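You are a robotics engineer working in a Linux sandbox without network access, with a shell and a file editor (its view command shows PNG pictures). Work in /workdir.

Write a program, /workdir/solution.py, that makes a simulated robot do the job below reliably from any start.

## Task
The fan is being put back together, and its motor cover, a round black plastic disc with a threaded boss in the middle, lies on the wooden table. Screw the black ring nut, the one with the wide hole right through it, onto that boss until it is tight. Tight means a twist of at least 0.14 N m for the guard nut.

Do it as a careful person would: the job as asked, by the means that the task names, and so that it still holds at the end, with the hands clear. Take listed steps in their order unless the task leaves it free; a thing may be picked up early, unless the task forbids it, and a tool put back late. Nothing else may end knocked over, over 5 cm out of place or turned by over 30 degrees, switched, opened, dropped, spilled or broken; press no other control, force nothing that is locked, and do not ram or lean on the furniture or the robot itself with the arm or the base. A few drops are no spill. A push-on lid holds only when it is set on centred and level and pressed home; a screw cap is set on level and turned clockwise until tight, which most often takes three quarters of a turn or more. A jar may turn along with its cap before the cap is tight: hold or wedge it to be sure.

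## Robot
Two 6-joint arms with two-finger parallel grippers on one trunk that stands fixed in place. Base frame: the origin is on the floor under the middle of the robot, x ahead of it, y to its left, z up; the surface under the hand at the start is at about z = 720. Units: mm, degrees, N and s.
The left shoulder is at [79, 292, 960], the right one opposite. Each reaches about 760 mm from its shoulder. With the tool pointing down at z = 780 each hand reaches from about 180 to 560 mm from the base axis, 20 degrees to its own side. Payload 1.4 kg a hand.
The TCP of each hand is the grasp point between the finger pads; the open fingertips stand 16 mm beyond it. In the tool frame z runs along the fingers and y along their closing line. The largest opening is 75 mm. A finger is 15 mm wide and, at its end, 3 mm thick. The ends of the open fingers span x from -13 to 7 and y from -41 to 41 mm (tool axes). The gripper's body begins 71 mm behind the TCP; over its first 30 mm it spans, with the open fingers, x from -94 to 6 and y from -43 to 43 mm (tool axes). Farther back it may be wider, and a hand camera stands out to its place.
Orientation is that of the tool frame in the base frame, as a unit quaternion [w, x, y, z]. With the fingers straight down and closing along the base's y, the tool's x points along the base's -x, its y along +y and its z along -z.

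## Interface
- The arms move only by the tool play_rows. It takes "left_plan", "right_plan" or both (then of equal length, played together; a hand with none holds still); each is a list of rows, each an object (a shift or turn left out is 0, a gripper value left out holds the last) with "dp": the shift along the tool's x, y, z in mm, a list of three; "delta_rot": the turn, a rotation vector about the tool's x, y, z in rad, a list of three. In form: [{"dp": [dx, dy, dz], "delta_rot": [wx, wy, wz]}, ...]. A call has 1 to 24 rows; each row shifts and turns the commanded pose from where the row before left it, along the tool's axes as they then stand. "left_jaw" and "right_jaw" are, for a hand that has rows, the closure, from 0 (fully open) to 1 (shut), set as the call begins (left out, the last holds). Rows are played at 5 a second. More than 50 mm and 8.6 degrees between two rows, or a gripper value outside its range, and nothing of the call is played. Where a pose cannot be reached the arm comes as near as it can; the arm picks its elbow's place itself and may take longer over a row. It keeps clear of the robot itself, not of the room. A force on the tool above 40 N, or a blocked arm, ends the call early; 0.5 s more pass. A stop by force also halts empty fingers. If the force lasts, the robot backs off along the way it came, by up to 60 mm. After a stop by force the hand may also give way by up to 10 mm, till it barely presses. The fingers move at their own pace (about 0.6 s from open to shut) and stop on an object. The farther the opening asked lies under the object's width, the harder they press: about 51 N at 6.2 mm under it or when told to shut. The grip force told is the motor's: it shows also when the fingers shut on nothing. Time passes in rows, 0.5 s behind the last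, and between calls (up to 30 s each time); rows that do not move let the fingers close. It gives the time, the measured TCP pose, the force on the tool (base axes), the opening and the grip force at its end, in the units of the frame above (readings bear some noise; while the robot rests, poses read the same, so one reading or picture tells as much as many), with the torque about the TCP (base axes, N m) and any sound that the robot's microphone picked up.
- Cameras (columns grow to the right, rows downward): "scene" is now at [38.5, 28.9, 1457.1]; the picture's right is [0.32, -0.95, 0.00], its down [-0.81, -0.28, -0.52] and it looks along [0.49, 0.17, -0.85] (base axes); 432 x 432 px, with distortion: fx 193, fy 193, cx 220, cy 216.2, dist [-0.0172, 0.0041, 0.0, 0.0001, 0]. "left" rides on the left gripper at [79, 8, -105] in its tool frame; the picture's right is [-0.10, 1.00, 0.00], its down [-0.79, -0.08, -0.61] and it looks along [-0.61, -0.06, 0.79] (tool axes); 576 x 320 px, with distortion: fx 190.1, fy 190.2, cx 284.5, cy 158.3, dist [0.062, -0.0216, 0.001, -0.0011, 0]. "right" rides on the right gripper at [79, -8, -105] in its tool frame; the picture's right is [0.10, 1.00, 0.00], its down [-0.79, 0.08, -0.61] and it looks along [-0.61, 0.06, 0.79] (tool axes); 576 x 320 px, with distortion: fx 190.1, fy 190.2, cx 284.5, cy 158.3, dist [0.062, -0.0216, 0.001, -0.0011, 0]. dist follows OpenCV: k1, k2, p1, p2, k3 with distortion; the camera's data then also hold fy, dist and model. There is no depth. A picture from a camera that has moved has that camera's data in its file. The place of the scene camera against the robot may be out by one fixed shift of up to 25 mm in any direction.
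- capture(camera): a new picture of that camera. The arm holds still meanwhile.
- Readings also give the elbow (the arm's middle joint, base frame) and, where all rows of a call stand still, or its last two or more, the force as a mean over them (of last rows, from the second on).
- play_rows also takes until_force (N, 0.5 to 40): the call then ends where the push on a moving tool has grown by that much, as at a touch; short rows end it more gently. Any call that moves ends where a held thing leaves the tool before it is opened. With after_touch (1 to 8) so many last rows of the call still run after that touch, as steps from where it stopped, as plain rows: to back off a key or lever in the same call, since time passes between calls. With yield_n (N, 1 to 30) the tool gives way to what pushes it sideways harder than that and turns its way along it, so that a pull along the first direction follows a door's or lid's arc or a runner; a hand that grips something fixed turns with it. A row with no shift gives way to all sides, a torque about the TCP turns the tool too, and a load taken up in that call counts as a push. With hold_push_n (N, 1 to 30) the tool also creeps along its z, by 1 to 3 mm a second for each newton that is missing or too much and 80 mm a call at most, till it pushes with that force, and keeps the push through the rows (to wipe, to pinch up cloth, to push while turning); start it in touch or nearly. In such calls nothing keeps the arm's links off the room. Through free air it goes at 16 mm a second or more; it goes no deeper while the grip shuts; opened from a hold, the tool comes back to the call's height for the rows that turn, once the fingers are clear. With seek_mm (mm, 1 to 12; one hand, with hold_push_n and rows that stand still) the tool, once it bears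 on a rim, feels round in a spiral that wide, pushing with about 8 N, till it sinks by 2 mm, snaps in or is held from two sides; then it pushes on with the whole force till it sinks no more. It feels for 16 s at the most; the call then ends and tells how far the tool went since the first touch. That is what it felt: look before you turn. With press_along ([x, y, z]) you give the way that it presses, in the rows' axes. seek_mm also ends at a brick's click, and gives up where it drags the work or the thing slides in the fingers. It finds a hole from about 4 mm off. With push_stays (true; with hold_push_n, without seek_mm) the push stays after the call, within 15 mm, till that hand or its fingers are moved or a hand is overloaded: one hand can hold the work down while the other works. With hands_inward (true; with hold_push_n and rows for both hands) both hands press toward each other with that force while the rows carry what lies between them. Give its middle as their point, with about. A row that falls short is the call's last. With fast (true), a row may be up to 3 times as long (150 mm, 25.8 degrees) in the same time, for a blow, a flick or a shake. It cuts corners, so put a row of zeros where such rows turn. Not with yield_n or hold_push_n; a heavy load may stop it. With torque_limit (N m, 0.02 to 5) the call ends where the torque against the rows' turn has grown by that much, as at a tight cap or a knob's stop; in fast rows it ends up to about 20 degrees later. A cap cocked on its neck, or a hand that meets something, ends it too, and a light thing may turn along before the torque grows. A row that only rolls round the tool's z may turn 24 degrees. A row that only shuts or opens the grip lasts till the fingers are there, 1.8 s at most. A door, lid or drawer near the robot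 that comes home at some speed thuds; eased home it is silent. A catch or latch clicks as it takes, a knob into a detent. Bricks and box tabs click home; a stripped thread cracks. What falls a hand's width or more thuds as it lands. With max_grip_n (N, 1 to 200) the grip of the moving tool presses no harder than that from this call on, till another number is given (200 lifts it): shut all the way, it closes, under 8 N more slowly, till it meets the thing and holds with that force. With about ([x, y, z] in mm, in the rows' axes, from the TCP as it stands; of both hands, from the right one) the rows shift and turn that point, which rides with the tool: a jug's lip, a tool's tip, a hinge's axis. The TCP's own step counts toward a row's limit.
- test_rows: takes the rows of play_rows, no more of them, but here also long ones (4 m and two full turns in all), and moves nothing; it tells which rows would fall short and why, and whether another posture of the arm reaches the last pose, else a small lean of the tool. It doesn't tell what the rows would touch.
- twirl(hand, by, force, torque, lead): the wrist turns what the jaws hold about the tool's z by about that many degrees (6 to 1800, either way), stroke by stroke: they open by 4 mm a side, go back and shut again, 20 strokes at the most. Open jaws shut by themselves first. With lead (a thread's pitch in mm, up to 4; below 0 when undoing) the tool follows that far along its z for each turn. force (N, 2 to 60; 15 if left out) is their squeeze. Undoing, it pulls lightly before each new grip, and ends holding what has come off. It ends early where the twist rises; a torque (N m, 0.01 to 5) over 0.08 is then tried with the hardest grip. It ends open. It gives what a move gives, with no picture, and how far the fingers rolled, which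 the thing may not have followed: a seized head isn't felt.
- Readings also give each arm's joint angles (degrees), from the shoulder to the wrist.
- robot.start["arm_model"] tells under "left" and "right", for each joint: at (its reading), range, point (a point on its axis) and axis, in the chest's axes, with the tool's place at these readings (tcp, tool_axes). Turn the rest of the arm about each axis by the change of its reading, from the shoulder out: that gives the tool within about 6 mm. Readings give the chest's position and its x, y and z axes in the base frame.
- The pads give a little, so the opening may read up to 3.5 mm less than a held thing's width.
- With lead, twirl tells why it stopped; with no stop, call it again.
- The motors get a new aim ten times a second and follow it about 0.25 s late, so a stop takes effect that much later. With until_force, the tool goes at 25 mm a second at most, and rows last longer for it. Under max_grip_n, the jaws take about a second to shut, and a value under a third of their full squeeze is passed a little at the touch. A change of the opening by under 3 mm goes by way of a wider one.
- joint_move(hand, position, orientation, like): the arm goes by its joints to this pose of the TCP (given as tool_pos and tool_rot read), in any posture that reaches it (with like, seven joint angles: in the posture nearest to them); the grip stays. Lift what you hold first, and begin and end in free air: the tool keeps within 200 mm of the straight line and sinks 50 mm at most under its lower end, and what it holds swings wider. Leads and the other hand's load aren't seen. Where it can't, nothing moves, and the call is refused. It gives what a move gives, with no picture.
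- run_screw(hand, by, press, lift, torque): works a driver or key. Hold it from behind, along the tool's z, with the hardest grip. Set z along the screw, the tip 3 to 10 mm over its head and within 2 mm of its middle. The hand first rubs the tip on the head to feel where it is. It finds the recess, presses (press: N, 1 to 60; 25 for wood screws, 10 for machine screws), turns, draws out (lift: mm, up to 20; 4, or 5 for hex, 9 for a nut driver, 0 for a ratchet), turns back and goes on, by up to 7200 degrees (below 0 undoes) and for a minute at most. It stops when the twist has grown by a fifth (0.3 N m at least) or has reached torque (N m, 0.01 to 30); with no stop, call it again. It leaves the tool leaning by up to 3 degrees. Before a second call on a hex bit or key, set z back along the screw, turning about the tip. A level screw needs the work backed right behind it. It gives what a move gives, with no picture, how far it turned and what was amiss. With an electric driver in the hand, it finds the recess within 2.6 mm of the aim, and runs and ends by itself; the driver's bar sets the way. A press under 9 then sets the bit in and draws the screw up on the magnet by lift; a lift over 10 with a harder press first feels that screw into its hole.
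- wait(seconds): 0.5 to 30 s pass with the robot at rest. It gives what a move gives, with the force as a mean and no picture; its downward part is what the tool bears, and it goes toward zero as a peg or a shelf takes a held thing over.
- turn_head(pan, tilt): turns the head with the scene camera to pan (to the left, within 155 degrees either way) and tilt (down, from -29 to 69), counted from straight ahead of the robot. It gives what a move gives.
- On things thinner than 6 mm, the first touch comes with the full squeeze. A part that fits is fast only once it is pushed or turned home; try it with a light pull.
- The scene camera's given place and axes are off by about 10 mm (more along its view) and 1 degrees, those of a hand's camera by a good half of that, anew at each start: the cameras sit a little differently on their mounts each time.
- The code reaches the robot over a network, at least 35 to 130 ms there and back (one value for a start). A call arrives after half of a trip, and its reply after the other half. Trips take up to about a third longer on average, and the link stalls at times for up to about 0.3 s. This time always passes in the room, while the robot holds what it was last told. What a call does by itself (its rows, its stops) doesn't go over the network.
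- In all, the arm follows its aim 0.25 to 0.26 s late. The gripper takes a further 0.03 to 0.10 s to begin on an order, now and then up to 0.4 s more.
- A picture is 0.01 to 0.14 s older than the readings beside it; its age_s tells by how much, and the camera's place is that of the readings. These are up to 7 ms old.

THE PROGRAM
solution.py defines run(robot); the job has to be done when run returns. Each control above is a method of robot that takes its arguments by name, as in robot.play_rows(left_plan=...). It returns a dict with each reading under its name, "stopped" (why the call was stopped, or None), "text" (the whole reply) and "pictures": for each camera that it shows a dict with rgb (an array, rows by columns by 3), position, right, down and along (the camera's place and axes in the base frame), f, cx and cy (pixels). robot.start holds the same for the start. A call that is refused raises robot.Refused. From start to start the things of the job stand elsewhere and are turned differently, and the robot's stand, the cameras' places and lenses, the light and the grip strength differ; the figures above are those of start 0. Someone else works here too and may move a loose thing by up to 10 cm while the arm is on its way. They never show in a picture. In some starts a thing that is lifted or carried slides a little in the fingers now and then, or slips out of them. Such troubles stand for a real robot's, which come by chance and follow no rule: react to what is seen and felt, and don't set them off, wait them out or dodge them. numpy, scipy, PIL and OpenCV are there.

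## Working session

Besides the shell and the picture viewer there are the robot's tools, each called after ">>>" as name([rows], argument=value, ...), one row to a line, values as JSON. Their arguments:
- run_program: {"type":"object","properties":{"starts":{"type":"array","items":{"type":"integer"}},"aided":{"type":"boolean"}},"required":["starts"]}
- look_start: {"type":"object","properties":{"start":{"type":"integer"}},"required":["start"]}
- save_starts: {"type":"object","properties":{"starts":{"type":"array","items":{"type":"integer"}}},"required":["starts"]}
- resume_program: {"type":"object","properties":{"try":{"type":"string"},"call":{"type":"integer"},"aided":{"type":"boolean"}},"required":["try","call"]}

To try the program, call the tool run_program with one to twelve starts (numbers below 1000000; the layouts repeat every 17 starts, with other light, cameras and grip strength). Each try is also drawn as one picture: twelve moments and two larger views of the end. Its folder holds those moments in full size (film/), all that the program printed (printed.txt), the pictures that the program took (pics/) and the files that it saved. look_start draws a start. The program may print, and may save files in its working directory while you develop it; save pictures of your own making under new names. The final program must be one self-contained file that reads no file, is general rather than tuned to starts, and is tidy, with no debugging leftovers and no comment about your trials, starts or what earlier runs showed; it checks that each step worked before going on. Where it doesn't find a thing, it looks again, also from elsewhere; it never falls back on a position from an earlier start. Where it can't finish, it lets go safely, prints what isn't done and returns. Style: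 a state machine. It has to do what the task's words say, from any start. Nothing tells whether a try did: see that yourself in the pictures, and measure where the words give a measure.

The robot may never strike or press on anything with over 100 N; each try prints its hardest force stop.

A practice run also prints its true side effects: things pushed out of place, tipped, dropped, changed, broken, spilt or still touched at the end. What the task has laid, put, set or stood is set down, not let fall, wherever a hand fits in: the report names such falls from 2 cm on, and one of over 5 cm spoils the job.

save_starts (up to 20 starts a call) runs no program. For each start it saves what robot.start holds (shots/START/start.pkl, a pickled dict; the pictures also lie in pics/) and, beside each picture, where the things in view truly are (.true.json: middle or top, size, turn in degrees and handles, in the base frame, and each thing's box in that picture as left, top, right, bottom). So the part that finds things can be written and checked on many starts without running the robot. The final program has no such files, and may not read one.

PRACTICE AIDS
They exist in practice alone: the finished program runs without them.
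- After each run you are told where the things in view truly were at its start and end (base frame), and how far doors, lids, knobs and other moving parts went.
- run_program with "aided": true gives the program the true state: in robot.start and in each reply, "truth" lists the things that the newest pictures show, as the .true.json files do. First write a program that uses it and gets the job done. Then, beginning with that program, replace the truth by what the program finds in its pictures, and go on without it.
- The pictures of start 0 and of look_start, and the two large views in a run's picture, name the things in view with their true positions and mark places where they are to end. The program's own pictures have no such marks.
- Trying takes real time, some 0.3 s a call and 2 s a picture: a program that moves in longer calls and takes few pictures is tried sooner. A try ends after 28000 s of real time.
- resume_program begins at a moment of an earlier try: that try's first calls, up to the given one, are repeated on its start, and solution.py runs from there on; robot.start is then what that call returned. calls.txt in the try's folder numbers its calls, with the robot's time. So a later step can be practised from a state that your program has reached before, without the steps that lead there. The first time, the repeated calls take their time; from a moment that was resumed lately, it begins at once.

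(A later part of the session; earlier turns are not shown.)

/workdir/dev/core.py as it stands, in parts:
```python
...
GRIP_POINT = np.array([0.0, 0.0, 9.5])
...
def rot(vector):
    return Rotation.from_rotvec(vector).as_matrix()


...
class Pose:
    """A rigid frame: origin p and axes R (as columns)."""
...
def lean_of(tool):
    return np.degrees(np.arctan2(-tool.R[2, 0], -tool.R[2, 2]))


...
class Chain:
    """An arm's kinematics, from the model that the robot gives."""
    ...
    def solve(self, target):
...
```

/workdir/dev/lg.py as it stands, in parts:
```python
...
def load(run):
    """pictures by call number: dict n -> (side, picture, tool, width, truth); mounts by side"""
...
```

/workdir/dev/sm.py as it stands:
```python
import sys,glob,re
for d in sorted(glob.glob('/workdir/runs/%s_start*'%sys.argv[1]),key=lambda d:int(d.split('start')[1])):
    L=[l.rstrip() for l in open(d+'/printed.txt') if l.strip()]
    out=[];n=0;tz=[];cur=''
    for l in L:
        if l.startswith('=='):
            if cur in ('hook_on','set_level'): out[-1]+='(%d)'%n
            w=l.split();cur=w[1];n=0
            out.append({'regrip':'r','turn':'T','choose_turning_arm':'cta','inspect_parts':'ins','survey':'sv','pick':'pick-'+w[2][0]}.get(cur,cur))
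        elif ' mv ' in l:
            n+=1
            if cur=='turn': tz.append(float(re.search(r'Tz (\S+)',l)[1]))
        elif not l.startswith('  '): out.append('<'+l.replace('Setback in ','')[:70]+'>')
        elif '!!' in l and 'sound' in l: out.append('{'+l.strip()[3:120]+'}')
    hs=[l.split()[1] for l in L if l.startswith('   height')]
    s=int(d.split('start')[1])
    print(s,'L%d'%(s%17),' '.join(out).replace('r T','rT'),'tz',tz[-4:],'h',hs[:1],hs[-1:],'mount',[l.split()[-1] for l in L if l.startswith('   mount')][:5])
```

>>> run_program(starts=[1,2,6,14,12,3,4,5,7,8,9,10], aided=true)

```text
start 1: the program ran to its end; ended at 283 s after 772 calls; force stops 0; side effects: none; picture: runs/022_start1/film.png
truly, at the start (base frame, mm): motor cover middle [267.0, 42.0, 736.0], turned 91.0 degrees; grease brush middle [343.0, 272.0, 724.0], turned -45.0 degrees; guard nut middle [566.0, -71.0, 728.0], turned -45.0 degrees; spinner nut middle [481.0, 226.0, 733.0], turned -45.0 degrees; steel parts dish middle [537.0, 141.0, 733.0], turned -45.0 degrees; small oil cup middle [297.0, 368.0, 734.0], turned -45.0 degrees; rim ring clip middle [360.0, 479.0, 727.0], turned to 80.0 degrees (shut 0.0, open 80.0)
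truly, at the end (base frame, mm): motor cover middle [263.0, 2.0, 736.0], turned 105.0 degrees; small oil cup middle [297.0, 368.0, 734.0], turned -45.0 degrees; grease brush middle [343.0, 272.0, 724.0], turned -45.0 degrees; spinner nut middle [481.0, 226.0, 733.0], turned -45.0 degrees; guard nut middle [263.0, 2.0, 749.0], turned 30.0 degrees; steel parts dish middle [537.0, 141.0, 733.0], turned -45.0 degrees; left table drawer middle [322.0, 120.0, 611.0], slid to 0.0 (shut 0.0, open 300.0)
truly, parts that move: rim ring clip turns from 0 (shut) to 80 (open) degrees: 80 at the start, 80 to 80 on the way, 80 at the end; left table drawer slides from 0 (shut) to 300 (open) mm: 0 at the start, 0 to 0 on the way, 0 at the end

start 2: the program ran to its end; ended at 143 s after 228 calls; force stops 1, the hardest at 40 N; side effects: none; picture: runs/022_start2/film.png
truly, at the start (base frame, mm): motor cover middle [547.0, 146.0, 736.0], turned -1.0 degrees; guard nut middle [550.0, -150.0, 728.0], turned -90.0 degrees; right table drawer middle [512.0, -298.0, 611.0], slid to 0.0 (shut 0.0, open 300.0); steel parts dish middle [680.0, 20.0, 733.0], turned -90.0 degrees; small oil cup middle [670.0, 350.0, 734.0], turned -90.0 degrees; grease brush middle [634.0, 250.0, 724.0], turned -90.0 degrees
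truly, at the end (base frame, mm): motor cover middle [547.0, 146.0, 736.0], turned -1.0 degrees; guard nut middle [558.0, 144.0, 755.0], turned -83.0 degrees; grease brush middle [634.0, 250.0, 724.0], turned -90.0 degrees; spinner nut middle [700.0, 120.0, 733.0], turned -90.0 degrees; left table drawer middle [512.0, 157.0, 611.0], slid to 0.0 (shut 0.0, open 300.0); steel parts dish middle [680.0, 20.0, 733.0], turned -90.0 degrees; small oil cup middle [670.0, 350.0, 734.0], turned -90.0 degrees; rim ring clip middle [794.0, 384.0, 727.0], turned to 80.0 degrees (shut 0.0, open 80.0); right table drawer middle [512.0, -298.0, 611.0], slid to 0.0 (shut 0.0, open 300.0)
truly, parts that move: right table drawer slides from 0 (shut) to 300 (open) mm: 0 at the start, 0 to 0 on the way, 0 at the end; left table drawer slides from 0 (shut) to 300 (open) mm: 0 at the start, 0 to 0 on the way, 0 at the end; rim ring clip turns from 0 (shut) to 80 (open) degrees: 80 at the start, 80 to 80 on the way, 80 at the end

start 6: the program ran to its end; ended at 167 s after 282 calls; force stops 0; side effects: none; picture: runs/022_start6/film.png
truly, at the start (base frame, mm): motor cover middle [469.0, 85.0, 736.0], turned 132.0 degrees; grease brush middle [342.0, 343.0, 724.0], turned -45.0 degrees; spinner nut middle [481.0, 297.0, 733.0], turned -45.0 degrees; steel parts dish middle [537.0, 212.0, 733.0], turned -45.0 degrees; left table drawer middle [322.0, 191.0, 611.0], slid to 0.0 (shut 0.0, open 300.0); small oil cup middle [297.0, 439.0, 734.0], turned -45.0 degrees; guard nut middle [566.0, 0.0, 728.0], turned -45.0 degrees; rim ring clip middle [360.0, 550.0, 727.0], turned to 80.0 degrees (shut 0.0, open 80.0)
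truly, at the end (base frame, mm): motor cover middle [471.0, 83.0, 736.0], turned 132.0 degrees; grease brush middle [342.0, 343.0, 724.0], turned -45.0 degrees; small oil cup middle [297.0, 439.0, 734.0], turned -45.0 degrees; spinner nut middle [481.0, 297.0, 733.0], turned -45.0 degrees; steel parts dish middle [537.0, 212.0, 733.0], turned -45.0 degrees; guard nut middle [471.0, 83.0, 748.0], turned -22.0 degrees; left table drawer middle [322.0, 191.0, 611.0], slid to 0.0 (shut 0.0, open 300.0)
truly, parts that move: left table drawer slides from 0 (shut) to 300 (open) mm: 0 at the start, 0 to 0 on the way, 0 at the end; rim ring clip turns from 0 (shut) to 80 (open) degrees: 80 at the start, 80 to 80 on the way, 80 at the end; right table drawer slides from 0 (shut) to 300 (open) mm: 0 at the start, 0 to 0 on the way, 0 at the end

start 14: the program ran to its end; ended at 173 s after 289 calls; force stops 0; side effects: none; picture: runs/022_start14/film.png
truly, at the start (base frame, mm): motor cover middle [316.0, 110.0, 736.0], turned -110.0 degrees; spinner nut middle [445.0, 262.0, 733.0], turned -45.0 degrees; grease brush middle [307.0, 307.0, 724.0], turned -45.0 degrees; guard nut middle [530.0, -35.0, 728.0], turned -45.0 degrees; steel parts dish middle [502.0, 177.0, 733.0], turned -45.0 degrees; small oil cup middle [262.0, 403.0, 734.0], turned -45.0 degrees; rim ring clip middle [325.0, 515.0, 727.0], turned to 80.0 degrees (shut 0.0, open 80.0); right table drawer middle [608.0, -166.0, 611.0], slid to 0.0 (shut 0.0, open 300.0)
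truly, at the end (base frame, mm): motor cover middle [319.0, 107.0, 736.0], turned -109.0 degrees; grease brush middle [307.0, 307.0, 724.0], turned -45.0 degrees; small oil cup middle [262.0, 403.0, 734.0], turned -45.0 degrees; spinner nut middle [445.0, 262.0, 733.0], turned -45.0 degrees; guard nut middle [319.0, 107.0, 749.0], turned 101.0 degrees; steel parts dish middle [502.0, 177.0, 733.0], turned -45.0 degrees; left table drawer middle [286.0, 155.0, 611.0], slid to 0.0 (shut 0.0, open 300.0)
truly, parts that move: rim ring clip turns from 0 (shut) to 80 (open) degrees: 80 at the start, 80 to 80 on the way, 80 at the end; right table drawer slides from 0 (shut) to 300 (open) mm: 0 at the start, 0 to 0 on the way, 0 at the end; left table drawer slides from 0 (shut) to 300 (open) mm: 0 at the start, 0 to 0 on the way, 0 at the end

start 12: the program ran to its end; ended at 184 s after 319 calls; force stops 0; side effects: none; picture: runs/022_start12/film.png
truly, at the start (base frame, mm): motor cover middle [301.0, 103.0, 736.0], turned 96.0 degrees; guard nut middle [566.0, -71.0, 728.0], turned -45.0 degrees; grease brush middle [343.0, 272.0, 724.0], turned -45.0 degrees; spinner nut middle [481.0, 226.0, 733.0], turned -45.0 degrees; small oil cup middle [297.0, 368.0, 734.0], turned -45.0 degrees; steel parts dish middle [537.0, 141.0, 733.0], turned -45.0 degrees; rim ring clip middle [360.0, 479.0, 727.0], turned to 80.0 degrees (shut 0.0, open 80.0)
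truly, at the end (base frame, mm): motor cover middle [301.0, 101.0, 736.0], turned 97.0 degrees; small oil cup middle [297.0, 368.0, 734.0], turned -45.0 degrees; grease brush middle [343.0, 272.0, 724.0], turned -45.0 degrees; guard nut middle [301.0, 101.0, 749.0], turned -37.0 degrees; spinner nut middle [481.0, 226.0, 733.0], turned -45.0 degrees; steel parts dish middle [537.0, 141.0, 733.0], turned -45.0 degrees; left table drawer middle [322.0, 120.0, 611.0], slid to 0.0 (shut 0.0, open 300.0)
truly, parts that move: rim ring clip turns from 0 (shut) to 80 (open) degrees: 80 at the start, 80 to 80 on the way, 80 at the end; left table drawer slides from 0 (shut) to 300 (open) mm: 0 at the start, 0 to 0 on the way, 0 at the end

start 3: the program ran to its end; ended at 250 s after 460 calls; force stops 0; side effects: none; picture: runs/022_start3/film.png
truly, at the start (base frame, mm): motor cover middle [339.0, 87.0, 736.0], turned 156.0 degrees; guard nut middle [566.0, -71.0, 728.0], turned -45.0 degrees; grease brush middle [343.0, 272.0, 724.0], turned -45.0 degrees; spinner nut middle [481.0, 226.0, 733.0], turned -45.0 degrees; small oil cup middle [297.0, 368.0, 734.0], turned -45.0 degrees; steel parts dish middle [537.0, 141.0, 733.0], turned -45.0 degrees; right table drawer middle [643.0, -202.0, 611.0], slid to 0.0 (shut 0.0, open 300.0); rim ring clip middle [360.0, 479.0, 727.0], turned to 80.0 degrees (shut 0.0, open 80.0)
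truly, at the end (base frame, mm): motor cover middle [340.0, 93.0, 736.0], turned 155.0 degrees; small oil cup middle [297.0, 368.0, 734.0], turned -45.0 degrees; grease brush middle [343.0, 272.0, 724.0], turned -45.0 degrees; guard nut middle [340.0, 93.0, 748.0], turned 152.0 degrees; spinner nut middle [481.0, 226.0, 733.0], turned -45.0 degrees; steel parts dish middle [537.0, 141.0, 733.0], turned -45.0 degrees; left table drawer middle [322.0, 120.0, 611.0], slid to 0.0 (shut 0.0, open 300.0)
truly, parts that move: right table drawer slides from 0 (shut) to 300 (open) mm: 0 at the start, 0 to 0 on the way, 0 at the end; rim ring clip turns from 0 (shut) to 80 (open) degrees: 80 at the start, 80 to 80 on the way, 80 at the end; left table drawer slides from 0 (shut) to 300 (open) mm: 0 at the start, 0 to 0 on the way, 0 at the end

start 4: the program ran to its end; ended at 176 s after 305 calls; force stops 0; side effects: none; picture: runs/022_start4/film.png
truly, at the start (base frame, mm): motor cover middle [305.0, -11.0, 736.0], turned 63.0 degrees; grease brush middle [343.0, 272.0, 724.0], turned -45.0 degrees; spinner nut middle [481.0, 226.0, 733.0], turned -45.0 degrees; small oil cup middle [297.0, 368.0, 734.0], turned -45.0 degrees; guard nut middle [566.0, -71.0, 728.0], turned -45.0 degrees; steel parts dish middle [537.0, 141.0, 733.0], turned -45.0 degrees; left table drawer middle [322.0, 120.0, 611.0], slid to 0.0 (shut 0.0, open 300.0)
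truly, at the end (base frame, mm): motor cover middle [301.0, -12.0, 736.0], turned 65.0 degrees; small oil cup middle [297.0, 368.0, 734.0], turned -45.0 degrees; grease brush middle [343.0, 272.0, 724.0], turned -45.0 degrees; spinner nut middle [481.0, 226.0, 733.0], turned -45.0 degrees; guard nut middle [301.0, -12.0, 749.0], turned -104.0 degrees; steel parts dish middle [537.0, 141.0, 733.0], turned -45.0 degrees; left table drawer middle [322.0, 120.0, 611.0], slid to 0.0 (shut 0.0, open 300.0)
truly, parts that move: left table drawer slides from 0 (shut) to 300 (open) mm: 0 at the start, 0 to 0 on the way, 0 at the end; rim ring clip turns from 0 (shut) to 80 (open) degrees: 80 at the start, 80 to 80 on the way, 80 at the end; right table drawer slides from 0 (shut) to 300 (open) mm: 0 at the start, 0 to 0 on the way, 0 at the end

start 5: the program ran to its end; ended at 135 s after 241 calls; force stops 0; side effects: none; picture: runs/022_start5/film.png
truly, at the start (base frame, mm): motor cover middle [383.0, -40.0, 736.0], turned -73.0 degrees; guard nut middle [566.0, -71.0, 728.0], turned -45.0 degrees; grease brush middle [343.0, 272.0, 724.0], turned -45.0 degrees; spinner nut middle [481.0, 226.0, 733.0], turned -45.0 degrees; right table drawer middle [643.0, -202.0, 611.0], slid to 0.0 (shut 0.0, open 300.0); small oil cup middle [297.0, 368.0, 734.0], turned -45.0 degrees; steel parts dish middle [537.0, 141.0, 733.0], turned -45.0 degrees
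truly, at the end (base frame, mm): motor cover middle [384.0, -45.0, 736.0], turned -76.0 degrees; small oil cup middle [297.0, 368.0, 734.0], turned -45.0 degrees; grease brush middle [343.0, 272.0, 724.0], turned -45.0 degrees; spinner nut middle [481.0, 226.0, 733.0], turned -45.0 degrees; rim ring clip middle [360.0, 479.0, 727.0], turned to 80.0 degrees (shut 0.0, open 80.0); guard nut middle [384.0, -45.0, 748.0], turned 50.0 degrees; steel parts dish middle [537.0, 141.0, 733.0], turned -45.0 degrees; left table drawer middle [322.0, 120.0, 611.0], slid to 0.0 (shut 0.0, open 300.0)
truly, parts that move: right table drawer slides from 0 (shut) to 300 (open) mm: 0 at the start, 0 to 0 on the way, 0 at the end; rim ring clip turns from 0 (shut) to 80 (open) degrees: 80 at the start, 80 to 80 on the way, 80 at the end; left table drawer slides from 0 (shut) to 300 (open) mm: 0 at the start, 0 to 0 on the way, 0 at the end

start 7: the program ran to its end; ended at 153 s after 269 calls; force stops 0; side effects: none; picture: runs/022_start7/film.png
truly, at the start (base frame, mm): motor cover middle [320.0, 26.0, 736.0], turned 132.0 degrees; grease brush middle [343.0, 272.0, 724.0], turned -45.0 degrees; spinner nut middle [481.0, 226.0, 733.0], turned -45.0 degrees; steel parts dish middle [537.0, 141.0, 733.0], turned -45.0 degrees; small oil cup middle [297.0, 368.0, 734.0], turned -45.0 degrees; left table drawer middle [322.0, 120.0, 611.0], slid to 0.0 (shut 0.0, open 300.0); guard nut middle [566.0, -71.0, 728.0], turned -45.0 degrees; rim ring clip middle [360.0, 479.0, 727.0], turned to 80.0 degrees (shut 0.0, open 80.0); right table drawer middle [643.0, -202.0, 611.0], slid to 0.0 (shut 0.0, open 300.0)
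truly, at the end (base frame, mm): motor cover middle [319.0, 23.0, 736.0], turned 132.0 degrees; small oil cup middle [297.0, 368.0, 734.0], turned -45.0 degrees; grease brush middle [343.0, 272.0, 724.0], turned -45.0 degrees; spinner nut middle [481.0, 226.0, 733.0], turned -45.0 degrees; guard nut middle [319.0, 23.0, 748.0], turned -154.0 degrees; steel parts dish middle [537.0, 141.0, 733.0], turned -45.0 degrees; left table drawer middle [322.0, 120.0, 611.0], slid to 0.0 (shut 0.0, open 300.0)
truly, parts that move: left table drawer slides from 0 (shut) to 300 (open) mm: 0 at the start, 0 to 0 on the way, 0 at the end; rim ring clip turns from 0 (shut) to 80 (open) degrees: 80 at the start, 80 to 80 on the way, 80 at the end; right table drawer slides from 0 (shut) to 300 (open) mm: 0 at the start, 0 to 0 on the way, 0 at the end

start 8: the program ran to its end; ended at 181 s after 305 calls; force stops 0; side effects: none; picture: runs/022_start8/film.png
truly, at the start (base frame, mm): motor cover middle [425.0, 30.0, 736.0], turned 19.0 degrees; grease brush middle [343.0, 272.0, 724.0], turned -45.0 degrees; spinner nut middle [481.0, 226.0, 733.0], turned -45.0 degrees; guard nut middle [566.0, -71.0, 728.0], turned -45.0 degrees; steel parts dish middle [537.0, 141.0, 733.0], turned -45.0 degrees; small oil cup middle [297.0, 368.0, 734.0], turned -45.0 degrees; left table drawer middle [322.0, 120.0, 611.0], slid to 0.0 (shut 0.0, open 300.0); right table drawer middle [643.0, -202.0, 611.0], slid to 0.0 (shut 0.0, open 300.0); rim ring clip middle [360.0, 479.0, 727.0], turned to 80.0 degrees (shut 0.0, open 80.0)
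truly, at the end (base frame, mm): motor cover middle [424.0, 33.0, 736.0], turned 19.0 degrees; small oil cup middle [297.0, 368.0, 734.0], turned -45.0 degrees; grease brush middle [343.0, 272.0, 724.0], turned -45.0 degrees; spinner nut middle [481.0, 226.0, 733.0], turned -45.0 degrees; guard nut middle [424.0, 33.0, 748.0], turned 49.0 degrees; steel parts dish middle [537.0, 141.0, 733.0], turned -45.0 degrees; left table drawer middle [322.0, 120.0, 611.0], slid to 0.0 (shut 0.0, open 300.0)
truly, parts that move: left table drawer slides from 0 (shut) to 300 (open) mm: 0 at the start, 0 to 0 on the way, 0 at the end; right table drawer slides from 0 (shut) to 300 (open) mm: 0 at the start, 0 to 0 on the way, 0 at the end; rim ring clip turns from 0 (shut) to 80 (open) degrees: 80 at the start, 80 to 80 on the way, 80 at the end

start 9: the program ran to its end; ended at 145 s after 285 calls; force stops 0; side effects: none; picture: runs/022_start9/film.png
truly, at the start (base frame, mm): motor cover middle [362.0, -61.0, 736.0], turned 129.0 degrees; grease brush middle [343.0, 272.0, 724.0], turned -45.0 degrees; spinner nut middle [481.0, 226.0, 733.0], turned -45.0 degrees; left table drawer middle [322.0, 120.0, 611.0], slid to 0.0 (shut 0.0, open 300.0); steel parts dish middle [537.0, 141.0, 733.0], turned -45.0 degrees; guard nut middle [566.0, -71.0, 728.0], turned -45.0 degrees; small oil cup middle [297.0, 368.0, 734.0], turned -45.0 degrees
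truly, at the end (base frame, mm): motor cover middle [372.0, -71.0, 736.0], turned 130.0 degrees; small oil cup middle [297.0, 368.0, 734.0], turned -45.0 degrees; grease brush middle [343.0, 272.0, 724.0], turned -45.0 degrees; spinner nut middle [481.0, 226.0, 733.0], turned -45.0 degrees; rim ring clip middle [360.0, 479.0, 727.0], turned to 80.0 degrees (shut 0.0, open 80.0); guard nut middle [372.0, -71.0, 748.0], turned 106.0 degrees; steel parts dish middle [537.0, 141.0, 733.0], turned -45.0 degrees; left table drawer middle [322.0, 120.0, 611.0], slid to 0.0 (shut 0.0, open 300.0)
truly, parts that move: left table drawer slides from 0 (shut) to 300 (open) mm: 0 at the start, 0 to 0 on the way, 0 at the end; rim ring clip turns from 0 (shut) to 80 (open) degrees: 80 at the start, 80 to 80 on the way, 80 at the end; right table drawer slides from 0 (shut) to 300 (open) mm: 0 at the start, 0 to 0 on the way, 0 at the end

start 10: the program ran to its end; ended at 52 s after 104 calls; force stops 0; side effects: none; picture: runs/022_start10/film.png
truly, at the start (base frame, mm): motor cover middle [298.0, 102.0, 736.0], turned -17.0 degrees; grease brush middle [343.0, 272.0, 724.0], turned -45.0 degrees; guard nut middle [566.0, -71.0, 728.0], turned -45.0 degrees; spinner nut middle [481.0, 226.0, 733.0], turned -45.0 degrees; small oil cup middle [297.0, 368.0, 734.0], turned -45.0 degrees; steel parts dish middle [537.0, 141.0, 733.0], turned -45.0 degrees; left table drawer middle [322.0, 120.0, 611.0], slid to 0.0 (shut 0.0, open 300.0); rim ring clip middle [360.0, 479.0, 727.0], turned to 80.0 degrees (shut 0.0, open 80.0); right table drawer middle [643.0, -202.0, 611.0], slid to 0.0 (shut 0.0, open 300.0)
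truly, at the end (base frame, mm): motor cover middle [298.0, 102.0, 736.0], turned -17.0 degrees; small oil cup middle [297.0, 368.0, 734.0], turned -45.0 degrees; grease brush middle [343.0, 272.0, 724.0], turned -45.0 degrees; guard nut middle [293.0, 95.0, 754.0], turned 42.0 degrees; rim ring clip middle [360.0, 479.0, 727.0], turned to 80.0 degrees (shut 0.0, open 80.0); spinner nut middle [481.0, 226.0, 733.0], turned -45.0 degrees; steel parts dish middle [537.0, 141.0, 733.0], turned -45.0 degrees; left table drawer middle [322.0, 120.0, 611.0], slid to 0.0 (shut 0.0, open 300.0)
truly, parts that move: left table drawer slides from 0 (shut) to 300 (open) mm: 0 at the start, 0 to 0 on the way, 0 at the end; rim ring clip turns from 0 (shut) to 80 (open) degrees: 80 at the start, 80 to 80 on the way, 80 at the end; right table drawer slides from 0 (shut) to 300 (open) mm: 0 at the start, 0 to 0 on the way, 0 at the end
```

```bash
cd /workdir; python3 dev/sm.py 022 | sed 's/ mount.*//; s/<Traceback.*//' | cut -c1-900; grep -h -A12 Traceback runs/022_start*/printed.txt | grep -v '^ *$' | head -30; grep ' rest ' runs/022_start*/printed.txt | cut -c1-170
```

```text
1 L1 sv ins pick-r carry <FAULT at hook_on ('drop', 4, 0)> <hook_on: injected drop> recover sv search_cover pick_off_cover <pick_off_cover: the fingers missed the nut on the cover> recover sv search_cover <search_cover: the nut is nowhere to be seen> recover sv search_cover pick_off_cover <pick_off_cover: the cover is not where it was expected> recover sv search_cover pick_off_cover back_away carry hook_on(4) set_level(1) T cta rT <short end> tz [0.01, -0.02, 0.02, -0.03] h ['20.75'] ['20.25']
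2 L2 sv ins pick-r carry hand_on put_down sv ins pick-l carry <FAULT at hook_on ('drop', 8, 0)> <hook_on: injected drop> recover sv search_cover pick_off_cover <pick_off_cover: stopped in row 4 (left hand): the force on the tool pa> recover sv <survey: a pose is out of the left arm's reach> recover sv <survey: a pose is out of the left arm's reach> recover sv <survey: a pose is out of the left arm's reach> recover sv <survey: a pose is out of the left arm's reach> recover sv <survey: a pose is out of the left arm's reach> recover sv <survey: a pose is out of the left arm's reach> recover sv <survey: a pose is out of the left arm's reach> recover sv <survey: a pose is out of the left arm's reach> give_up <Not done: the nut is not screwed on the boss.> tz [] h [] []
3 L3 sv ins pick-r carry <FAULT at hook_on ('drop', 80, -90)> <hook_on: injected drop> recover sv search_cover pick_off_cover <pick_off_cover: the cover is not where it was expected> recover sv search_cover pick_off_cover <pick_off_cover: the cover is not where it was expected> recover sv ins pick-l carry hook_on(5) set_level(1) T cta rT <short end> tz [0.03, 0.04, 0.09, 0.0] h ['20.5'] ['19.75']
4 L4 sv ins pick-r carry hook_on <FAULT at set_level ('drop', None, 0)> <set_level: injected drop>(5) recover sv search_cover pick_off_cover back_away carry hook_on(4) set_level(1) T cta rT <short end> tz [0.06, 0.0, -0.05, -0.02] h ['20.5'] ['20.0']
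5 L5 sv ins pick-r <FAULT at carry ('drop', None, 0)> <carry: injected drop> recover sv ins pick-r carry hook_on(5) set_level(1) T cta rT <short end> tz [0.0, 0.01, 0.01, 0.04] h ['20.5'] ['19.25']
6 L6 sv ins pick-l carry <FAULT at hook_on ('drop', 28, -90)> <hook_on: injected drop> recover sv search_cover pick_off_cover back_away carry hook_on(4) set_level(1) T cta rT <short end> tz [0.02, 0.03, 0.0, -0.01] h ['None'] ['19.25']
7 L7 sv ins pick-r carry hook_on(4) set_level(1) T <FAULT at choose_turning_arm ('forget',)> <choose_turning_arm: injected forget> recover sv search_cover cta rT <short end> tz [0.0, 0.03, -0.01, -0.04] h ['20.75'] ['19.75']
8 L8 sv ins pick-r carry <FAULT at hook_on ('drop', 12, 180)> <hook_on: injected drop> recover sv search_cover pick_off_cover back_away carry hook_on(4) set_level(1) T cta rT <short end> tz [0.0, 0.05, 0.04, -0.01] h ['20.5'] ['19.0']
9 L9 sv ins pick-r carry <FAULT at hook_on ('drop', 100, 90)> <hook_on: injected drop> recover sv ins pick-r carry hook_on(7) set_level(1) T cta rT <short end> tz [-0.03, 0.0, 0.05, -0.02] h ['20.5'] ['19.75']
10 L10 sv ins pick-r carry <FAULT at hook_on ('quit_',)> <hook_on: injected quit> give_up <Not done: the nut is not screwed on the boss.> tz [] h [] []
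12 L12 sv ins pick-r carry <FAULT at hook_on ('drop', 48, -90)> <hook_on: injected drop> recover sv search_cover pick_off_cover back_away carry carry hook_on(4) set_level(1) T cta rT <short end> tz [0.02, 0.04, -0.05, -0.09] h ['21.0'] ['20.25']
14 L14 sv ins pick-l carry <FAULT at hook_on ('drop', 30, 180)> <hook_on: injected drop> recover sv search_cover pick_off_cover back_away carry hook_on(6) set_level(1) T cta rT <short end> tz [-0.03, -0.02, 0.03, -0.04] h ['21.25'] ['20.0']
runs/022_start1/printed.txt:   rest [-0.5 10.1 33.2] tilt 30 TRUE [268  50 754] y50 t32 [267  42 736] y91 t0
runs/022_start1/printed.txt:   rest [ 21.7 -14.1  29.9] tilt 36 TRUE [295  52 736] y86 t15 [268   8 736] y104 t0
runs/022_start1/printed.txt:   rest [24.7 38.  21.7] tilt 26 TRUE [295  52 736] y86 t15 [268   8 736] y104 t0
runs/022_start12/printed.txt:   rest [51.3 16.7 14.8] tilt 15 TRUE [353 117 735] y41 t15 [300 103 736] y96 t0
runs/022_start14/printed.txt:   rest [-2.7 51.9 15. ] tilt 15 TRUE [312 162 736] y-103 t16 [316 110 736] y-110 t0
runs/022_start2/printed.txt:   rest [12.7 -1.3 33.5] tilt 31 TRUE [562 143 754] y-83 t33 [547 146 736] y-1 t0
runs/022_start3/printed.txt:   rest [ 66.6 -48.4   9.1] tilt 3 TRUE [403  37 730] y-9 t4 [339  87 736] y156 t0
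runs/022_start3/printed.txt:   rest [ 64.3 -46.7   9.4] tilt 3 TRUE [403  38 730] y-10 t4 [339  87 736] y156 t0
runs/022_start4/printed.txt:   rest [ 0.5  1.7 32.1] tilt 10 TRUE [305 -12 754] y46 t7 [305 -13 736] y63 t0
runs/022_start6/printed.txt:   rest [-10.5 -23.7  29.9] tilt 36 TRUE [457  57 748] y-28 t38 [469  85 736] y132 t0
runs/022_start7/printed.txt:   rest [ 0.   0.  28.6] tilt 0 TRUE [319  25 749] y-13 t0 [319  25 736] y132 t0
runs/022_start8/printed.txt:   rest [-12.1 -12.1  32.7] tilt 33 TRUE [414  19 754] y-19 t31 [425  30 736] y19 t0
```

```bash
cd /workdir && for s in 2; do grep -v '^ *$' runs/022_start$s/printed.txt | awk '/== search_cover/{f=1} f' | head -42 | cut -c1-330; done
```

```text
== search_cover left 110.5 cpu 5
   free right 30 []
   free left 30 [-105.4   74.6]
   #205 mv l 115.9 [550.7 165.8 824.8] hd -15 e [-1.3  0.8 -0.2] [0.1 0.1 0.3] F [-7.6, 2.4, -1.6] Tz 0.05 w 74.6
   mount [-8.  -3.7 -6.2] [-0.3 -0.2 -0.3] 0.94
   #206 cover [556.  137.4 723.5] [-3.7  2. ] h-0 s0.89 v1.00 GRIP [  1.6  24.9 102.2] TRUE [562 143 754] y-83 t33 [547 146 736] y-1 t0
   #208 mv l 120.6 [551.7 139.7 787.9] hd -105 e [-0.1 -0.  -1. ] [-0.2  0.1 -0. ] F [-7.8, 0.4, -0.3] Tz 0.01 w 74.6
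   #209 cover [549.7 144.7 722.2] [-1.7  0.8] h-0 s0.88 v0.88 GRIP [ 4.2 -6.7 65.4] TRUE [562 143 754] y-83 t33 [547 146 736] y-1 t0
   rated 19.1
   #211 mv l 123.8 [547.4 147.  785.2] hd -45 e [-0.4  1.4 -2.5] [-0.1  0.2  0.3] F [4.6, -0.8, -0.3] Tz -0.01 w 74.6
   #212 cover [550.1 138.4 727.8] [-2.5  2.4] h-0 s0.91 v1.00 GRIP [ 0.3  5.7 57.9] TRUE [562 143 754] y-83 t33 [547 146 736] y-1 t0
   rated 18.7
   #214 mv l 126.9 [547.  139.9 794.9] hd 14 e [-0.2 -1.3  1.8] [ 0.3 -0.  -0.3] F [1.0, 0.5, -0.7] Tz -0.13 w 74.6
   #215 cover [553.  134.9 727.2] [-3.8  3.1] h-0 s0.89 v1.00 GRIP [-1.2  1.7 68.1] TRUE [562 143 754] y-83 t33 [547 146 736] y-1 t0
   rated 29.9
   #217 mv l 130.3 [549.4 138.1 795. ] hd 75 e [ 0.7 -0.4  2.6] [-0.2 -0.3 -0.1] F [-7.6, 4.6, 0.3] Tz -0.01 w 74.6
   #218 cover [555.7 136.  722.2] [-4.7  2. ] h-0 s0.83 v0.92 GRIP [-0.8 -0.5 72.9] TRUE [562 143 754] y-83 t33 [547 146 736] y-1 t0
   rated 20.1
   rest [12.7 -1.3 33.5] tilt 31 TRUE [562 143 754] y-83 t33 [547 146 736] y-1 t0
== pick_off_cover left 130.3 cpu 7
   #220 mv l 134.4 [557.6 138.7 790.3] hd -6 e [-1.1  1.  -2.4] [0.2 0.2 0.4] F [-10.0, 2.9, -1.2] Tz 0.05 w 74.6
   #221 mv l 135.4 [563.2 137.  786.5] hd -6 e [-0. -0. -0.] [0.1 0.1 0.1] F [-8.8, 1.3, -0.6] Tz 0.09 w 74.6
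   #222 cover [555.5 138.1 722.2] [-3.3  1.9] h-0 s1.00 v0.75 GRIP [11.3 -2.9 63.6] TRUE [562 143 754] y-83 t33 [547 146 736] y-1 t0
   #223 mv l 136.9 [562.  138.  772.3] hd -6 e [-3.1 -0.5 -2.9] [ 0.1  0.6 -0.2] F [-14.5, 3.0, 1.0] Tz 0.03 w 74.6
   #224 mv l 138.1 [566.2 137.8 763.9] hd -6 e [ 0.5 -0.4 -2.4] [-0.1  0.2 -0.2] F [-2.6, 0.6, -0.1] Tz 0.0 w 74.6
   #225 cover [560.6 137.1 722.6] [-3.6  1.8] h-0 s1.00 v0.67 GRIP [ 8.2 -0.7 40.6] TRUE [562 143 754] y-83 t33 [547 146 736] y-1 t0
   #226 mv l 139.7 [559.8 141.1 742.3] hd -6 e [-10.8   4.1 -15.4] [0.9 2.7 0. ] F [4.3, -1.4, -4.0] Tz 0.03 w 74.6
   !! ['stops so far: 1, the hardest at 40 N', 'stopped in row 4 (left hand): the force on the tool passed its limit at 40 N (the readings are from after the stop); the commanded pose is now the measured one']
Setback in pick_off_cover: stopped in row 4 (left hand): the force on the tool passed its limit at 40 N (the readings are from after the stop); the commanded pose is now the measured one
== recover left 141.1 cpu 7
== survey left 141.1 cpu 7
   !! ['stops so far: 1, the hardest at 40 N']
   #228 mv l 142.9 [569.9 136.8 762.7] hd -6 e [ 7.2 -2.1  8.4] [-0.6 -2.  -0. ] F [-8.6, 1.3, -0.1] Tz 0.02 w 74.8
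Setback in survey: a pose is out of the left arm's reach
== recover left 142.9 cpu 7
== survey left 142.9 cpu 7
Setback in survey: a pose is out of the left arm's reach
== recover left 142.9 cpu 7
== survey left 142.9 cpu 7
Setback in survey: a pose is out of the left arm's reach
== recover left 142.9 cpu 7
== survey left 142.9 cpu 7
```

```bash
cd /workdir && for s in 1; do grep -v '^ *$' runs/022_start$s/printed.txt | awk '/== search_cover/{f=1} /== recover|== back_away/{f=0} f' | cut -c1-175; done; grep -v '^ *$' runs/022_start3/printed.txt | awk '/== pick_off/{f=1} /== recover|== back_away/{f=0} f' | cut -c1-175
```

```text
== search_cover right 62.5 cpu 3
   free right 30 [140.4 160.4]
   free left 30 [-151.8 -141.8]
   #161 mv r 68.2 [257.   47.6 826.9] hd 150 e [-1.1 -0.5  1.9] [ 0.2 -0.4  0.1] F [-2.2, -3.8, -0.4] Tz 0.06 w 75.1
   #162 cover [268.6  37.4 720.8] [0.8 0.6] h0 s0.98 v0.77 GRIP [-12.8   9.1 106.3] TRUE [268  50 754] y50 t32 [267  42 736] y91 t0
   #164 mv r 70.0 [270.   39.3 785.4] hd 140 e [ 0.6  1.2 -0.9] [-0.1 -0.  -0.1] F [-0.9, -0.6, 1.7] Tz 0.01 w 75.1
   #165 cover [267.   38.8 719.8] [1.1 0.6] h0 s0.87 v0.92 GRIP [ 1.9 -0.2 65.5] TRUE [268  50 754] y50 t32 [267  42 736] y91 t0
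   rated 13.2
   #167 mv r 71.5 [266.9  38.7 785.4] hd 147 e [-1.3 -0.8  0.2] [-0.4  0.2 -0. ] F [-5.3, -5.0, 1.6] Tz -0.02 w 75.1
   #168 cover [265.4  39.1 720.3] [1.1 0.7] h0 s0.88 v0.90 GRIP [ 0.5 -1.1 65.3] TRUE [268  50 754] y50 t32 [267  42 736] y91 t0
   rated 13.5
   #170 mv r 72.8 [267.4  39.3 786.2] hd 154 e [ 0.7 -0.6  0.5] [ 0.1 -0.   0.1] F [-3.4, -1.9, 0.8] Tz -0.01 w 75.1
   #171 cover [264.8  38.5 720.6] [1.2 0.8] h0 s0.89 v0.91 GRIP [ 1.6 -0.1 65.8] TRUE [268  50 754] y50 t32 [267  42 736] y91 t0
   rated 15.3
   #173 mv r 74.1 [266.4  39.9 787. ] hd 160 e [0.2 0.4 1. ] [ 0.1 -0.1 -0.2] F [-4.1, -3.4, 1.5] Tz -0.02 w 75.1
   #174 cover [264.3  38.4 721.2] [1.2 0.9] h0 s0.88 v0.88 GRIP [ 0.6  0.8 66.3] TRUE [268  50 754] y50 t32 [267  42 736] y91 t0
   rated 14.6
   rest [-0.5 10.1 33.2] tilt 30 TRUE [268  50 754] y50 t32 [267  42 736] y91 t0
== pick_off_cover right 74.1 cpu 4
   #176 mv r 78.2 [265.4  45.3 790.5] hd 93 e [-0.1 -0.5 -0.6] [ 0.1 -0.   0.1] F [-2.4, -3.9, 1.0] Tz 0.0 w 75.1
   #177 mv r 79.2 [266.2  51.7 783.3] hd 93 e [ 1.   2.1 -1. ] [ 0.5 -0.2  0.1] F [1.3, -0.4, 0.2] Tz 0.0 w 75.1
   #178 cover [267.2  38.9 723.1] [1.  0.7] h0 s0.99 v0.90 GRIP [-1.8 12.3 60.8] TRUE [268  50 754] y50 t32 [267  42 736] y91 t0
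   #179 mv r 80.4 [267.1  48.2 775.5] hd 93 e [-0.4 -1.5  0.3] [-0.1  0.1  0. ] F [-1.1, -0.6, 2.1] Tz -0.04 w 75.1
   #180 mv r 81.6 [267.2  48.9 767.9] hd 93 e [-0.2 -0.6  1.7] [-0.2  0.1  0. ] F [-0.4, -1.7, 1.7] Tz -0.06 w 75.0
   #181 cover [268.6  38.3 722.8] [ 1.3 -0.2] h-0 s0.97 v0.70 GRIP [-2.2 10.8 45.2] TRUE [268  50 755] y52 t33 [267  42 736] y91 t0
   #182 mv r 82.8 [269.6  48.9 757.4] hd 93 e [0.7 0.6 0.3] [-0.1  0.1 -0.1] F [0.2, 1.2, 2.5] Tz -0.04 w 75.0
   #183 mv r 84.6 [270.   48.5 756.2] hd 93 e [ 1.1  0.2 -0.9] [ 0.  -0.1 -0.1] F [0.2, -0.2, 1.6] Tz -0.03 w 10.6
Setback in pick_off_cover: the fingers missed the nut on the cover
== search_cover right 111.0 cpu 5
   free right 30 [138.3 158.3]
   free left 30 [-154.6 -144.6]
   #250 mv r 116.6 [257.8  20.9 827. ] hd 148 e [-0.3 -0.1  2. ] [ 0.1 -0.3 -0.1] F [-2.7, -3.1, 0.1] Tz 0.01 w 74.6
   #251 cover [269.6   3.3 720.4] [1.1 0.8] h0 s0.76 v0.68 GRIP [-13.8  16.2 106.7] TRUE [295  52 736] y86 t15 [268   8 736] y104 t0
   #253 mv r 118.5 [270.2   3.6 786.2] hd 138 e [-0.7 -0.6  0.3] [-0.1 -0.2  0. ] F [-1.6, 0.0, 2.3] Tz -0.03 w 74.6
   #254 cover [268.    4.5 719.2] [1.2 0.7] h0 s0.66 v0.90 GRIP [ 0.9 -1.6 67.1] TRUE [295  52 736] y86 t15 [268   8 736] y104 t0
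   #256 mv r 119.6 [269.    4.  785.4] hd 145 e [-1.8 -0.2 -0.5] [-0.3  0.3  0.1] F [-4.4, -4.5, 0.7] Tz -0.01 w 74.6
   #257 cover [267.1   4.1 719.6] [1.1 0.8] h0 s0.65 v0.91 GRIP [ 0.8 -1.3 65.7] TRUE [295  52 736] y86 t15 [268   8 736] y104 t0
   #259 mv r 120.7 [270.8   4.9 786. ] hd 152 e [-0.1  0.6  0.1] [ 0.2  0.1 -0.1] F [-3.3, -2.7, 0.2] Tz -0.05 w 74.6
   #260 cover [266.5   3.9 719.7] [1.4 1. ] h0 s0.61 v0.92 GRIP [ 2.6 -0.  66.5] TRUE [295  52 736] y86 t15 [268   8 736] y104 t0
   #262 mv r 121.8 [271.4   4.4 785. ] hd 158 e [ 0.6  0.1 -0.9] [ 0.1  0.  -0.1] F [-0.9, -1.4, 0.3] Tz -0.01 w 74.6
   #263 cover [266.    4.1 720.5] [1.1 0.8] h0 s0.62 v1.00 GRIP [ 4.3 -0.5 64.7] TRUE [295  52 736] y86 t15 [268   8 736] y104 t0
Setback in search_cover: the nut is nowhere to be seen
== search_cover right 146.6 cpu 7
   free right 30 [77.7 97.7]
   free left 30 [-154.5 -134.5]
   #329 mv r 152.2 [260.2  17.4 827.2] hd 87 e [-0.8 -0.6  2.2] [ 0.  -0.1 -0.3] F [-2.8, -2.3, 0.2] Tz -0.04 w 74.6
   #330 cover [268.9   3.7 720.7] [0.8 1.6] h0 s0.86 v0.77 GRIP [-10.3  10.6 106.7] TRUE [295  52 736] y86 t15 [268   8 736] y104 t0
   #332 mv r 154.0 [270.3   4.8 786.2] hd 78 e [ 0.4 -0.7  0.1] [-0.2  0.2 -0.1] F [2.3, 2.9, -1.8] Tz 0.04 w 74.6
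   #333 cover [268.7   5.7 718.9] [0.8 0.7] h-0 s0.89 v0.91 GRIP [ 0.4 -1.9 67.6] TRUE [295  52 736] y86 t15 [268   8 736] y104 t0
   rated 11.8
   #335 mv r 155.5 [268.5   6.4 783.3] hd 84 e [-1.2 -0.1 -1.1] [-0.1 -0.2 -0.2] F [0.5, 0.5, 0.5] Tz 0.0 w 74.6
   #336 cover [268.8   5.7 718.7] [0.8 0.7] h-0 s0.88 v0.90 GRIP [-0.9 -0.4 64.8] TRUE [295  52 736] y86 t15 [268   8 736] y104 t0
   rated 10.9
   #338 mv r 156.8 [268.8   5.5 783.5] hd 91 e [-0.9 -1.1 -0.7] [0.2 0.2 0.2] F [-3.2, -2.3, 0.9] Tz -0.04 w 74.6
   #339 cover [268.9   5.5 718.3] [0.9 0.7] h-0 s0.88 v0.89 GRIP [-1.  -0.8 65.1] TRUE [295  52 736] y86 t15 [268   8 736] y104 t0
   rated 12.1
   #341 mv r 158.1 [270.8   6.6 784.4] hd 98 e [0.8 0.4 0.6] [-0.4 -0.1 -0.1] F [-2.5, -2.3, 1.1] Tz -0.06 w 74.6
   #342 cover [268.6   5.6 718.4] [1.  0.5] h-0 s0.81 v0.89 GRIP [ 1.   0.4 65.9] TRUE [295  52 736] y86 t15 [268   8 736] y104 t0
   rated 10.6
   rest [ 21.7 -14.1  29.9] tilt 36 TRUE [295  52 736] y86 t15 [268   8 736] y104 t0
== pick_off_cover right 158.1 cpu 9
   #344 mv r 160.9 [288.4  -5.8 788.5] hd 147 e [ 0.7 -0.5  0.3] [ 0.2 -0.1 -0.2] F [-3.8, -1.6, 0.5] Tz 0.02 w 74.6
   #345 mv r 161.9 [292.9  -6.7 776.9] hd 147 e [ 1.6  1.2 -1.2] [0.3 0.2 0.2] F [-2.5, -2.0, 1.7] Tz 0.0 w 74.6
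   #346 cover [266.6   4.2 720.4] [1.1 0.7] h-0 s0.64 v0.80 GRIP [ 25.5 -11.6  56.9] TRUE [295  52 736] y86 t15 [268   8 736] y104 t0
Setback in pick_off_cover: the cover is not where it was expected
== search_cover right 186.9 cpu 10
   free right 30 [77.9 97.9]
   free left 30 [-154.2 -134.2]
   #412 mv r 192.5 [260.8  21.4 827.2] hd 88 e [-0.2  0.4  2.2] [ 0.3 -0.1 -0.2] F [-2.2, -2.4, 0.9] Tz -0.03 w 74.6
   #413 cover [268.7   4.  721.2] [0.6 1.8] h0 s0.85 v0.72 GRIP [ -8.9  13.9 106.8] TRUE [295  52 736] y86 t15 [268   8 736] y104 t0
   #415 mv r 194.3 [269.1   4.2 785.3] hd 78 e [-0.3 -1.9 -1.4] [-0.1  0.2 -0.1] F [2.0, 3.6, -1.4] Tz -0.02 w 74.6
   #416 cover [269.    5.6 718.9] [0.8 0.6] h-0 s0.89 v0.96 GRIP [-0.8 -2.5 66.4] TRUE [295  52 736] y86 t15 [268   8 736] y104 t0
   rated 11.4
   #418 mv r 195.8 [269.3   5.6 783. ] hd 85 e [-0.5 -0.7 -1.3] [-0.1  0.1  0.2] F [-1.9, -1.3, 0.5] Tz -0.05 w 74.6
   #419 cover [268.9   5.5 718.5] [0.8 0.7] h-0 s0.89 v0.91 GRIP [-0.4 -0.7 64.6] TRUE [295  52 736] y86 t15 [268   8 736] y104 t0
   rated 14.1
   #421 mv r 197.1 [270.    6.1 784. ] hd 91 e [ 0.2 -0.2 -0. ] [ 0.1 -0.1  0.1] F [-2.4, -2.3, 1.4] Tz -0.05 w 74.6
   #422 cover [268.5   5.7 718.3] [1.  0.6] h-0 s0.86 v0.89 GRIP [ 0.5 -0.5 65.7] TRUE [295  52 736] y86 t15 [268   8 736] y104 t0
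   rated 11.9
   #424 mv r 198.4 [268.6   6.3 783.6] hd 98 e [-1.  -0.  -0.2] [-0.   0.   0.1] F [-3.1, -2.2, 0.9] Tz -0.03 w 74.6
   #425 cover [268.7   5.3 718.6] [0.9 0.6] h-0 s0.82 v0.88 GRIP [-0.9  0.3 65. ] TRUE [295  52 736] y86 t15 [268   8 736] y104 t0
   rated 11.4
   rest [24.7 38.  21.7] tilt 26 TRUE [295  52 736] y86 t15 [268   8 736] y104 t0
== pick_off_cover right 198.4 cpu 11
   #427 mv r 201.7 [293.9  43.  791.1] hd 57 e [1.2 1.8 3.3] [-0.1 -0.1 -0.2] F [-2.2, -3.0, 0.7] Tz 0.04 w 74.6
   #428 mv r 202.6 [295.9  48.2 772.6] hd 57 e [1.6 4.3 3.1] [ 0.5 -0.6 -0.2] F [-1.4, -2.0, 2.3] Tz 0.02 w 74.6
   #429 cover [267.6   5.3 723.2] [0.2 1.5] h0 s1.00 v0.45 GRIP [28.1 41.7 50.7] TRUE [295  52 736] y86 t15 [268   8 736] y104 t0
   #430 mv r 203.9 [293.3  45.1 761.9] hd 57 e [ 0.8  0.7 -1. ] [ 0.3 -0.2 -0. ] F [0.4, -1.4, 1.4] Tz 0.04 w 74.6
   #431 mv r 205.0 [290.   41.1 752.8] hd 57 e [-2.3 -2.9 -1.1] [-0.3  0.3  0.1] F [0.9, -0.8, 0.8] Tz 0.03 w 74.6
   #432 cover [266.9   6.1 723.1] [0.4 1.4] h0 s0.98 v0.50 GRIP [22.9 34.2 30.9] TRUE [295  52 736] y86 t15 [268   8 736] y104 t0
   #433 mv r 206.3 [289.3  41.6 742.5] hd 57 e [-2.4 -3.  -2.2] [-0.4  0.3  0.1] F [-2.4, -5.3, 1.1] Tz 0.02 w 74.6
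   #434 mv r 208.0 [290.1  43.2 742.3] hd 57 e [-1.6 -1.4 -2.4] [-0.3  0.2 -0.1] F [-1.4, -1.6, 0.5] Tz 0.03 w 61.4
   #435 cover [266.8   6.8 723.4] [0.7 1.5] h0 s1.00 v0.49 GRIP [22.8 36.1 20.5] TRUE [295  57 736] y81 t15 [268   8 736] y104 t0
== pick_off_cover right 81.5 cpu 4
   #171 mv r 83.5 [406.8  27.2 784.4] hd 144 e [-1.3 -0.8 -5.5] [-0.3  0.6  0. ] F [0.1, 0.6, -1.3] Tz 0.03 w 74.6
   #172 mv r 84.7 [410.5  28.4 766.2] hd 144 e [3.4 2.4 7.2] [ 0.7 -0.8  0. ] F [-0.2, 0.0, 2.2] Tz -0.02 w 74.6
   #173 cover [340.7  70.9 718. ] [2.6 3.5] h0 s1.00 v0.33 GRIP [ 67.9 -45.3  48.5] TRUE [403  37 730] y-9 t4 [339  87 736] y156 t0
   #174 mv r 86.2 [406.4  22.7 744. ] hd 144 e [-2.1 -1.5 -2. ] [-0.5  0.6  0.1] F [-2.3, -2.2, 2.1] Tz -0.02 w 74.6
   #175 mv r 87.4 [411.5  26.2 738.4] hd 144 e [3.2 2.4 1.4] [ 0.7 -0.7  0. ] F [0.3, 0.8, 3.1] Tz -0.05 w 74.6
   #176 cover [341.3  73.4 717.9] [2.6 3.8] h0 s0.92 v0.24 GRIP [ 69.5 -48.4  20. ] TRUE [408  41 740] y-12 t26 [339  87 736] y156 t0
Setback in pick_off_cover: the cover is not where it was expected
== pick_off_cover right 129.7 cpu 7
   #257 mv r 131.7 [409.8  30.6 789.4] hd 144 e [ 3.3  1.  -0.4] [ 0.4 -0.6  0.2] F [3.8, 1.9, -1.0] Tz 0.01 w 74.6
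   #258 mv r 132.9 [404.8  25.8 760.4] hd 144 e [-0.6 -1.7  1.1] [ 0.2 -0.2  0.1] F [-0.2, 0.2, 1.5] Tz 0.05 w 74.6
   #259 cover [339.2  72.2 718.3] [3.  3.2] h0 s1.00 v0.32 GRIP [ 63.5 -48.9  42.8] TRUE [403  38 730] y-10 t4 [339  87 736] y156 t0
   #260 mv r 134.3 [402.7  25.4 744.4] hd 144 e [-2.2 -1.7 -1.5] [-0.3  0.4 -0. ] F [-4.4, -3.5, 2.1] Tz 0.03 w 74.6
   #261 mv r 135.5 [406.2  30.1 740.9] hd 144 e [1.6 3.4 4. ] [ 0.4 -0.4  0.1] F [-5.8, -5.1, 3.6] Tz 0.06 w 74.6
   #262 cover [332.9  77.5 716.7] [2.1 4. ] h0 s0.88 v0.24 GRIP [ 72.7 -49.5  23.4] TRUE [408  42 740] y-12 t25 [339  87 736] y156 t0
Setback in pick_off_cover: the cover is not where it was expected
```

```bash
cd /workdir/dev && cat > c2.py <<'E'
from lg import *
log=pickle.load(open('/workdir/runs/022_start2/log.pkl','rb'))
ch=Chain(log[0][2],'left'); print(log[0][2]['arm_model']['left']['range'])
def P(p,q): return Pose(p,Rotation.from_quat(list(q[1:])+[q[0]]).as_matrix())
k=max(i for i,l in enumerate(log) if l[0]=='joint_move' and l[1]['hand']=='left')
aim=P(log[k][1]['position'],log[k][1]['orientation'])
for n,kw,o in log[k+1:]:
    if n!='play_rows': continue
    for r in kw['left_plan']: aim=aim@Pose(r['dp'],rot(r['delta_rot']))
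    T=P(o['left_tool_pos'],o['left_tool_rot']); a=ch.solve(aim); b=ch.solve(T)
    print(o['time_s'],aim(GRIP_POINT),T(GRIP_POINT),'lean %.0f'%lean_of(T),a is not None and np.degrees(a[1:4]),b is not None and np.degrees(b[1:4]),o['left_width'])
E
python3 c2.py
```

```text
[[-148.0, 173.0], [-88.0, 118.0], [0.0, 0.0], [2.0, 175.0], [-88.0, 88.0], [2.0, 178.0], [-118.0, 118.0]]
120.6 [550.86 140.85 785.04] [551.65 139.7  787.89] lean 31 [63.13 51.54 63.74] [62.67 51.76 63.5 ] 74.6
123.8 [548.42 144.42 792.53] [547.36 147.02 785.21] lean 32 [44.16 87.99 18.88] [45.19 87.72 18.98] 74.6
126.9 [546.26 139.36 792.09] [546.97 139.88 794.95] lean 32 [44.51 87.24 20.4 ] [44.08 87.38 20.33] 74.6
130.3 [547.12 136.29 789.6 ] [549.37 138.1  795.04] lean 28 [63.47 49.12 67.55] [62.56 49.71 67.06] 74.6
134.4 [557.24 139.17 787.88] [557.59 138.69 790.3 ] lean 12 [67.96 39.84 60.99] [67.04 41.1  60.15] 74.6
135.4 [562.45 137.73 783.56] [563.21 136.96 786.5 ] lean 12 [70.54 35.71 62.34] [69.85 36.43 61.87] 74.6
136.9 [564.14 139.37 772.31] [561.99 137.99 772.34] lean 10 [75.49 28.35 66.05] [74.78 29.76 65.53] 74.6
138.1 [566.57 139.17 762.59] [566.16 137.75 763.86] lean 10 [76.05 29.44 63.98] [76.38 28.48 64.7 ] 74.6
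139.7 [572.44 139.33 759.1 ] [559.81 141.12 742.3 ] lean 8 [79.15 23.96 65.83] [80.01 26.05 65.85] 74.6
141.1 [580.96 136.13 771.97] [562.36 138.96 754.22] lean 9 [78.54 22.35 65.8 ] [78.44 26.49 66.  ] 61.4
142.9 [580.96 136.13 771.97] [569.89 136.77 762.68] lean 11 [78.54 22.35 65.8 ] [76.86 27.79 64.17] 74.8
```

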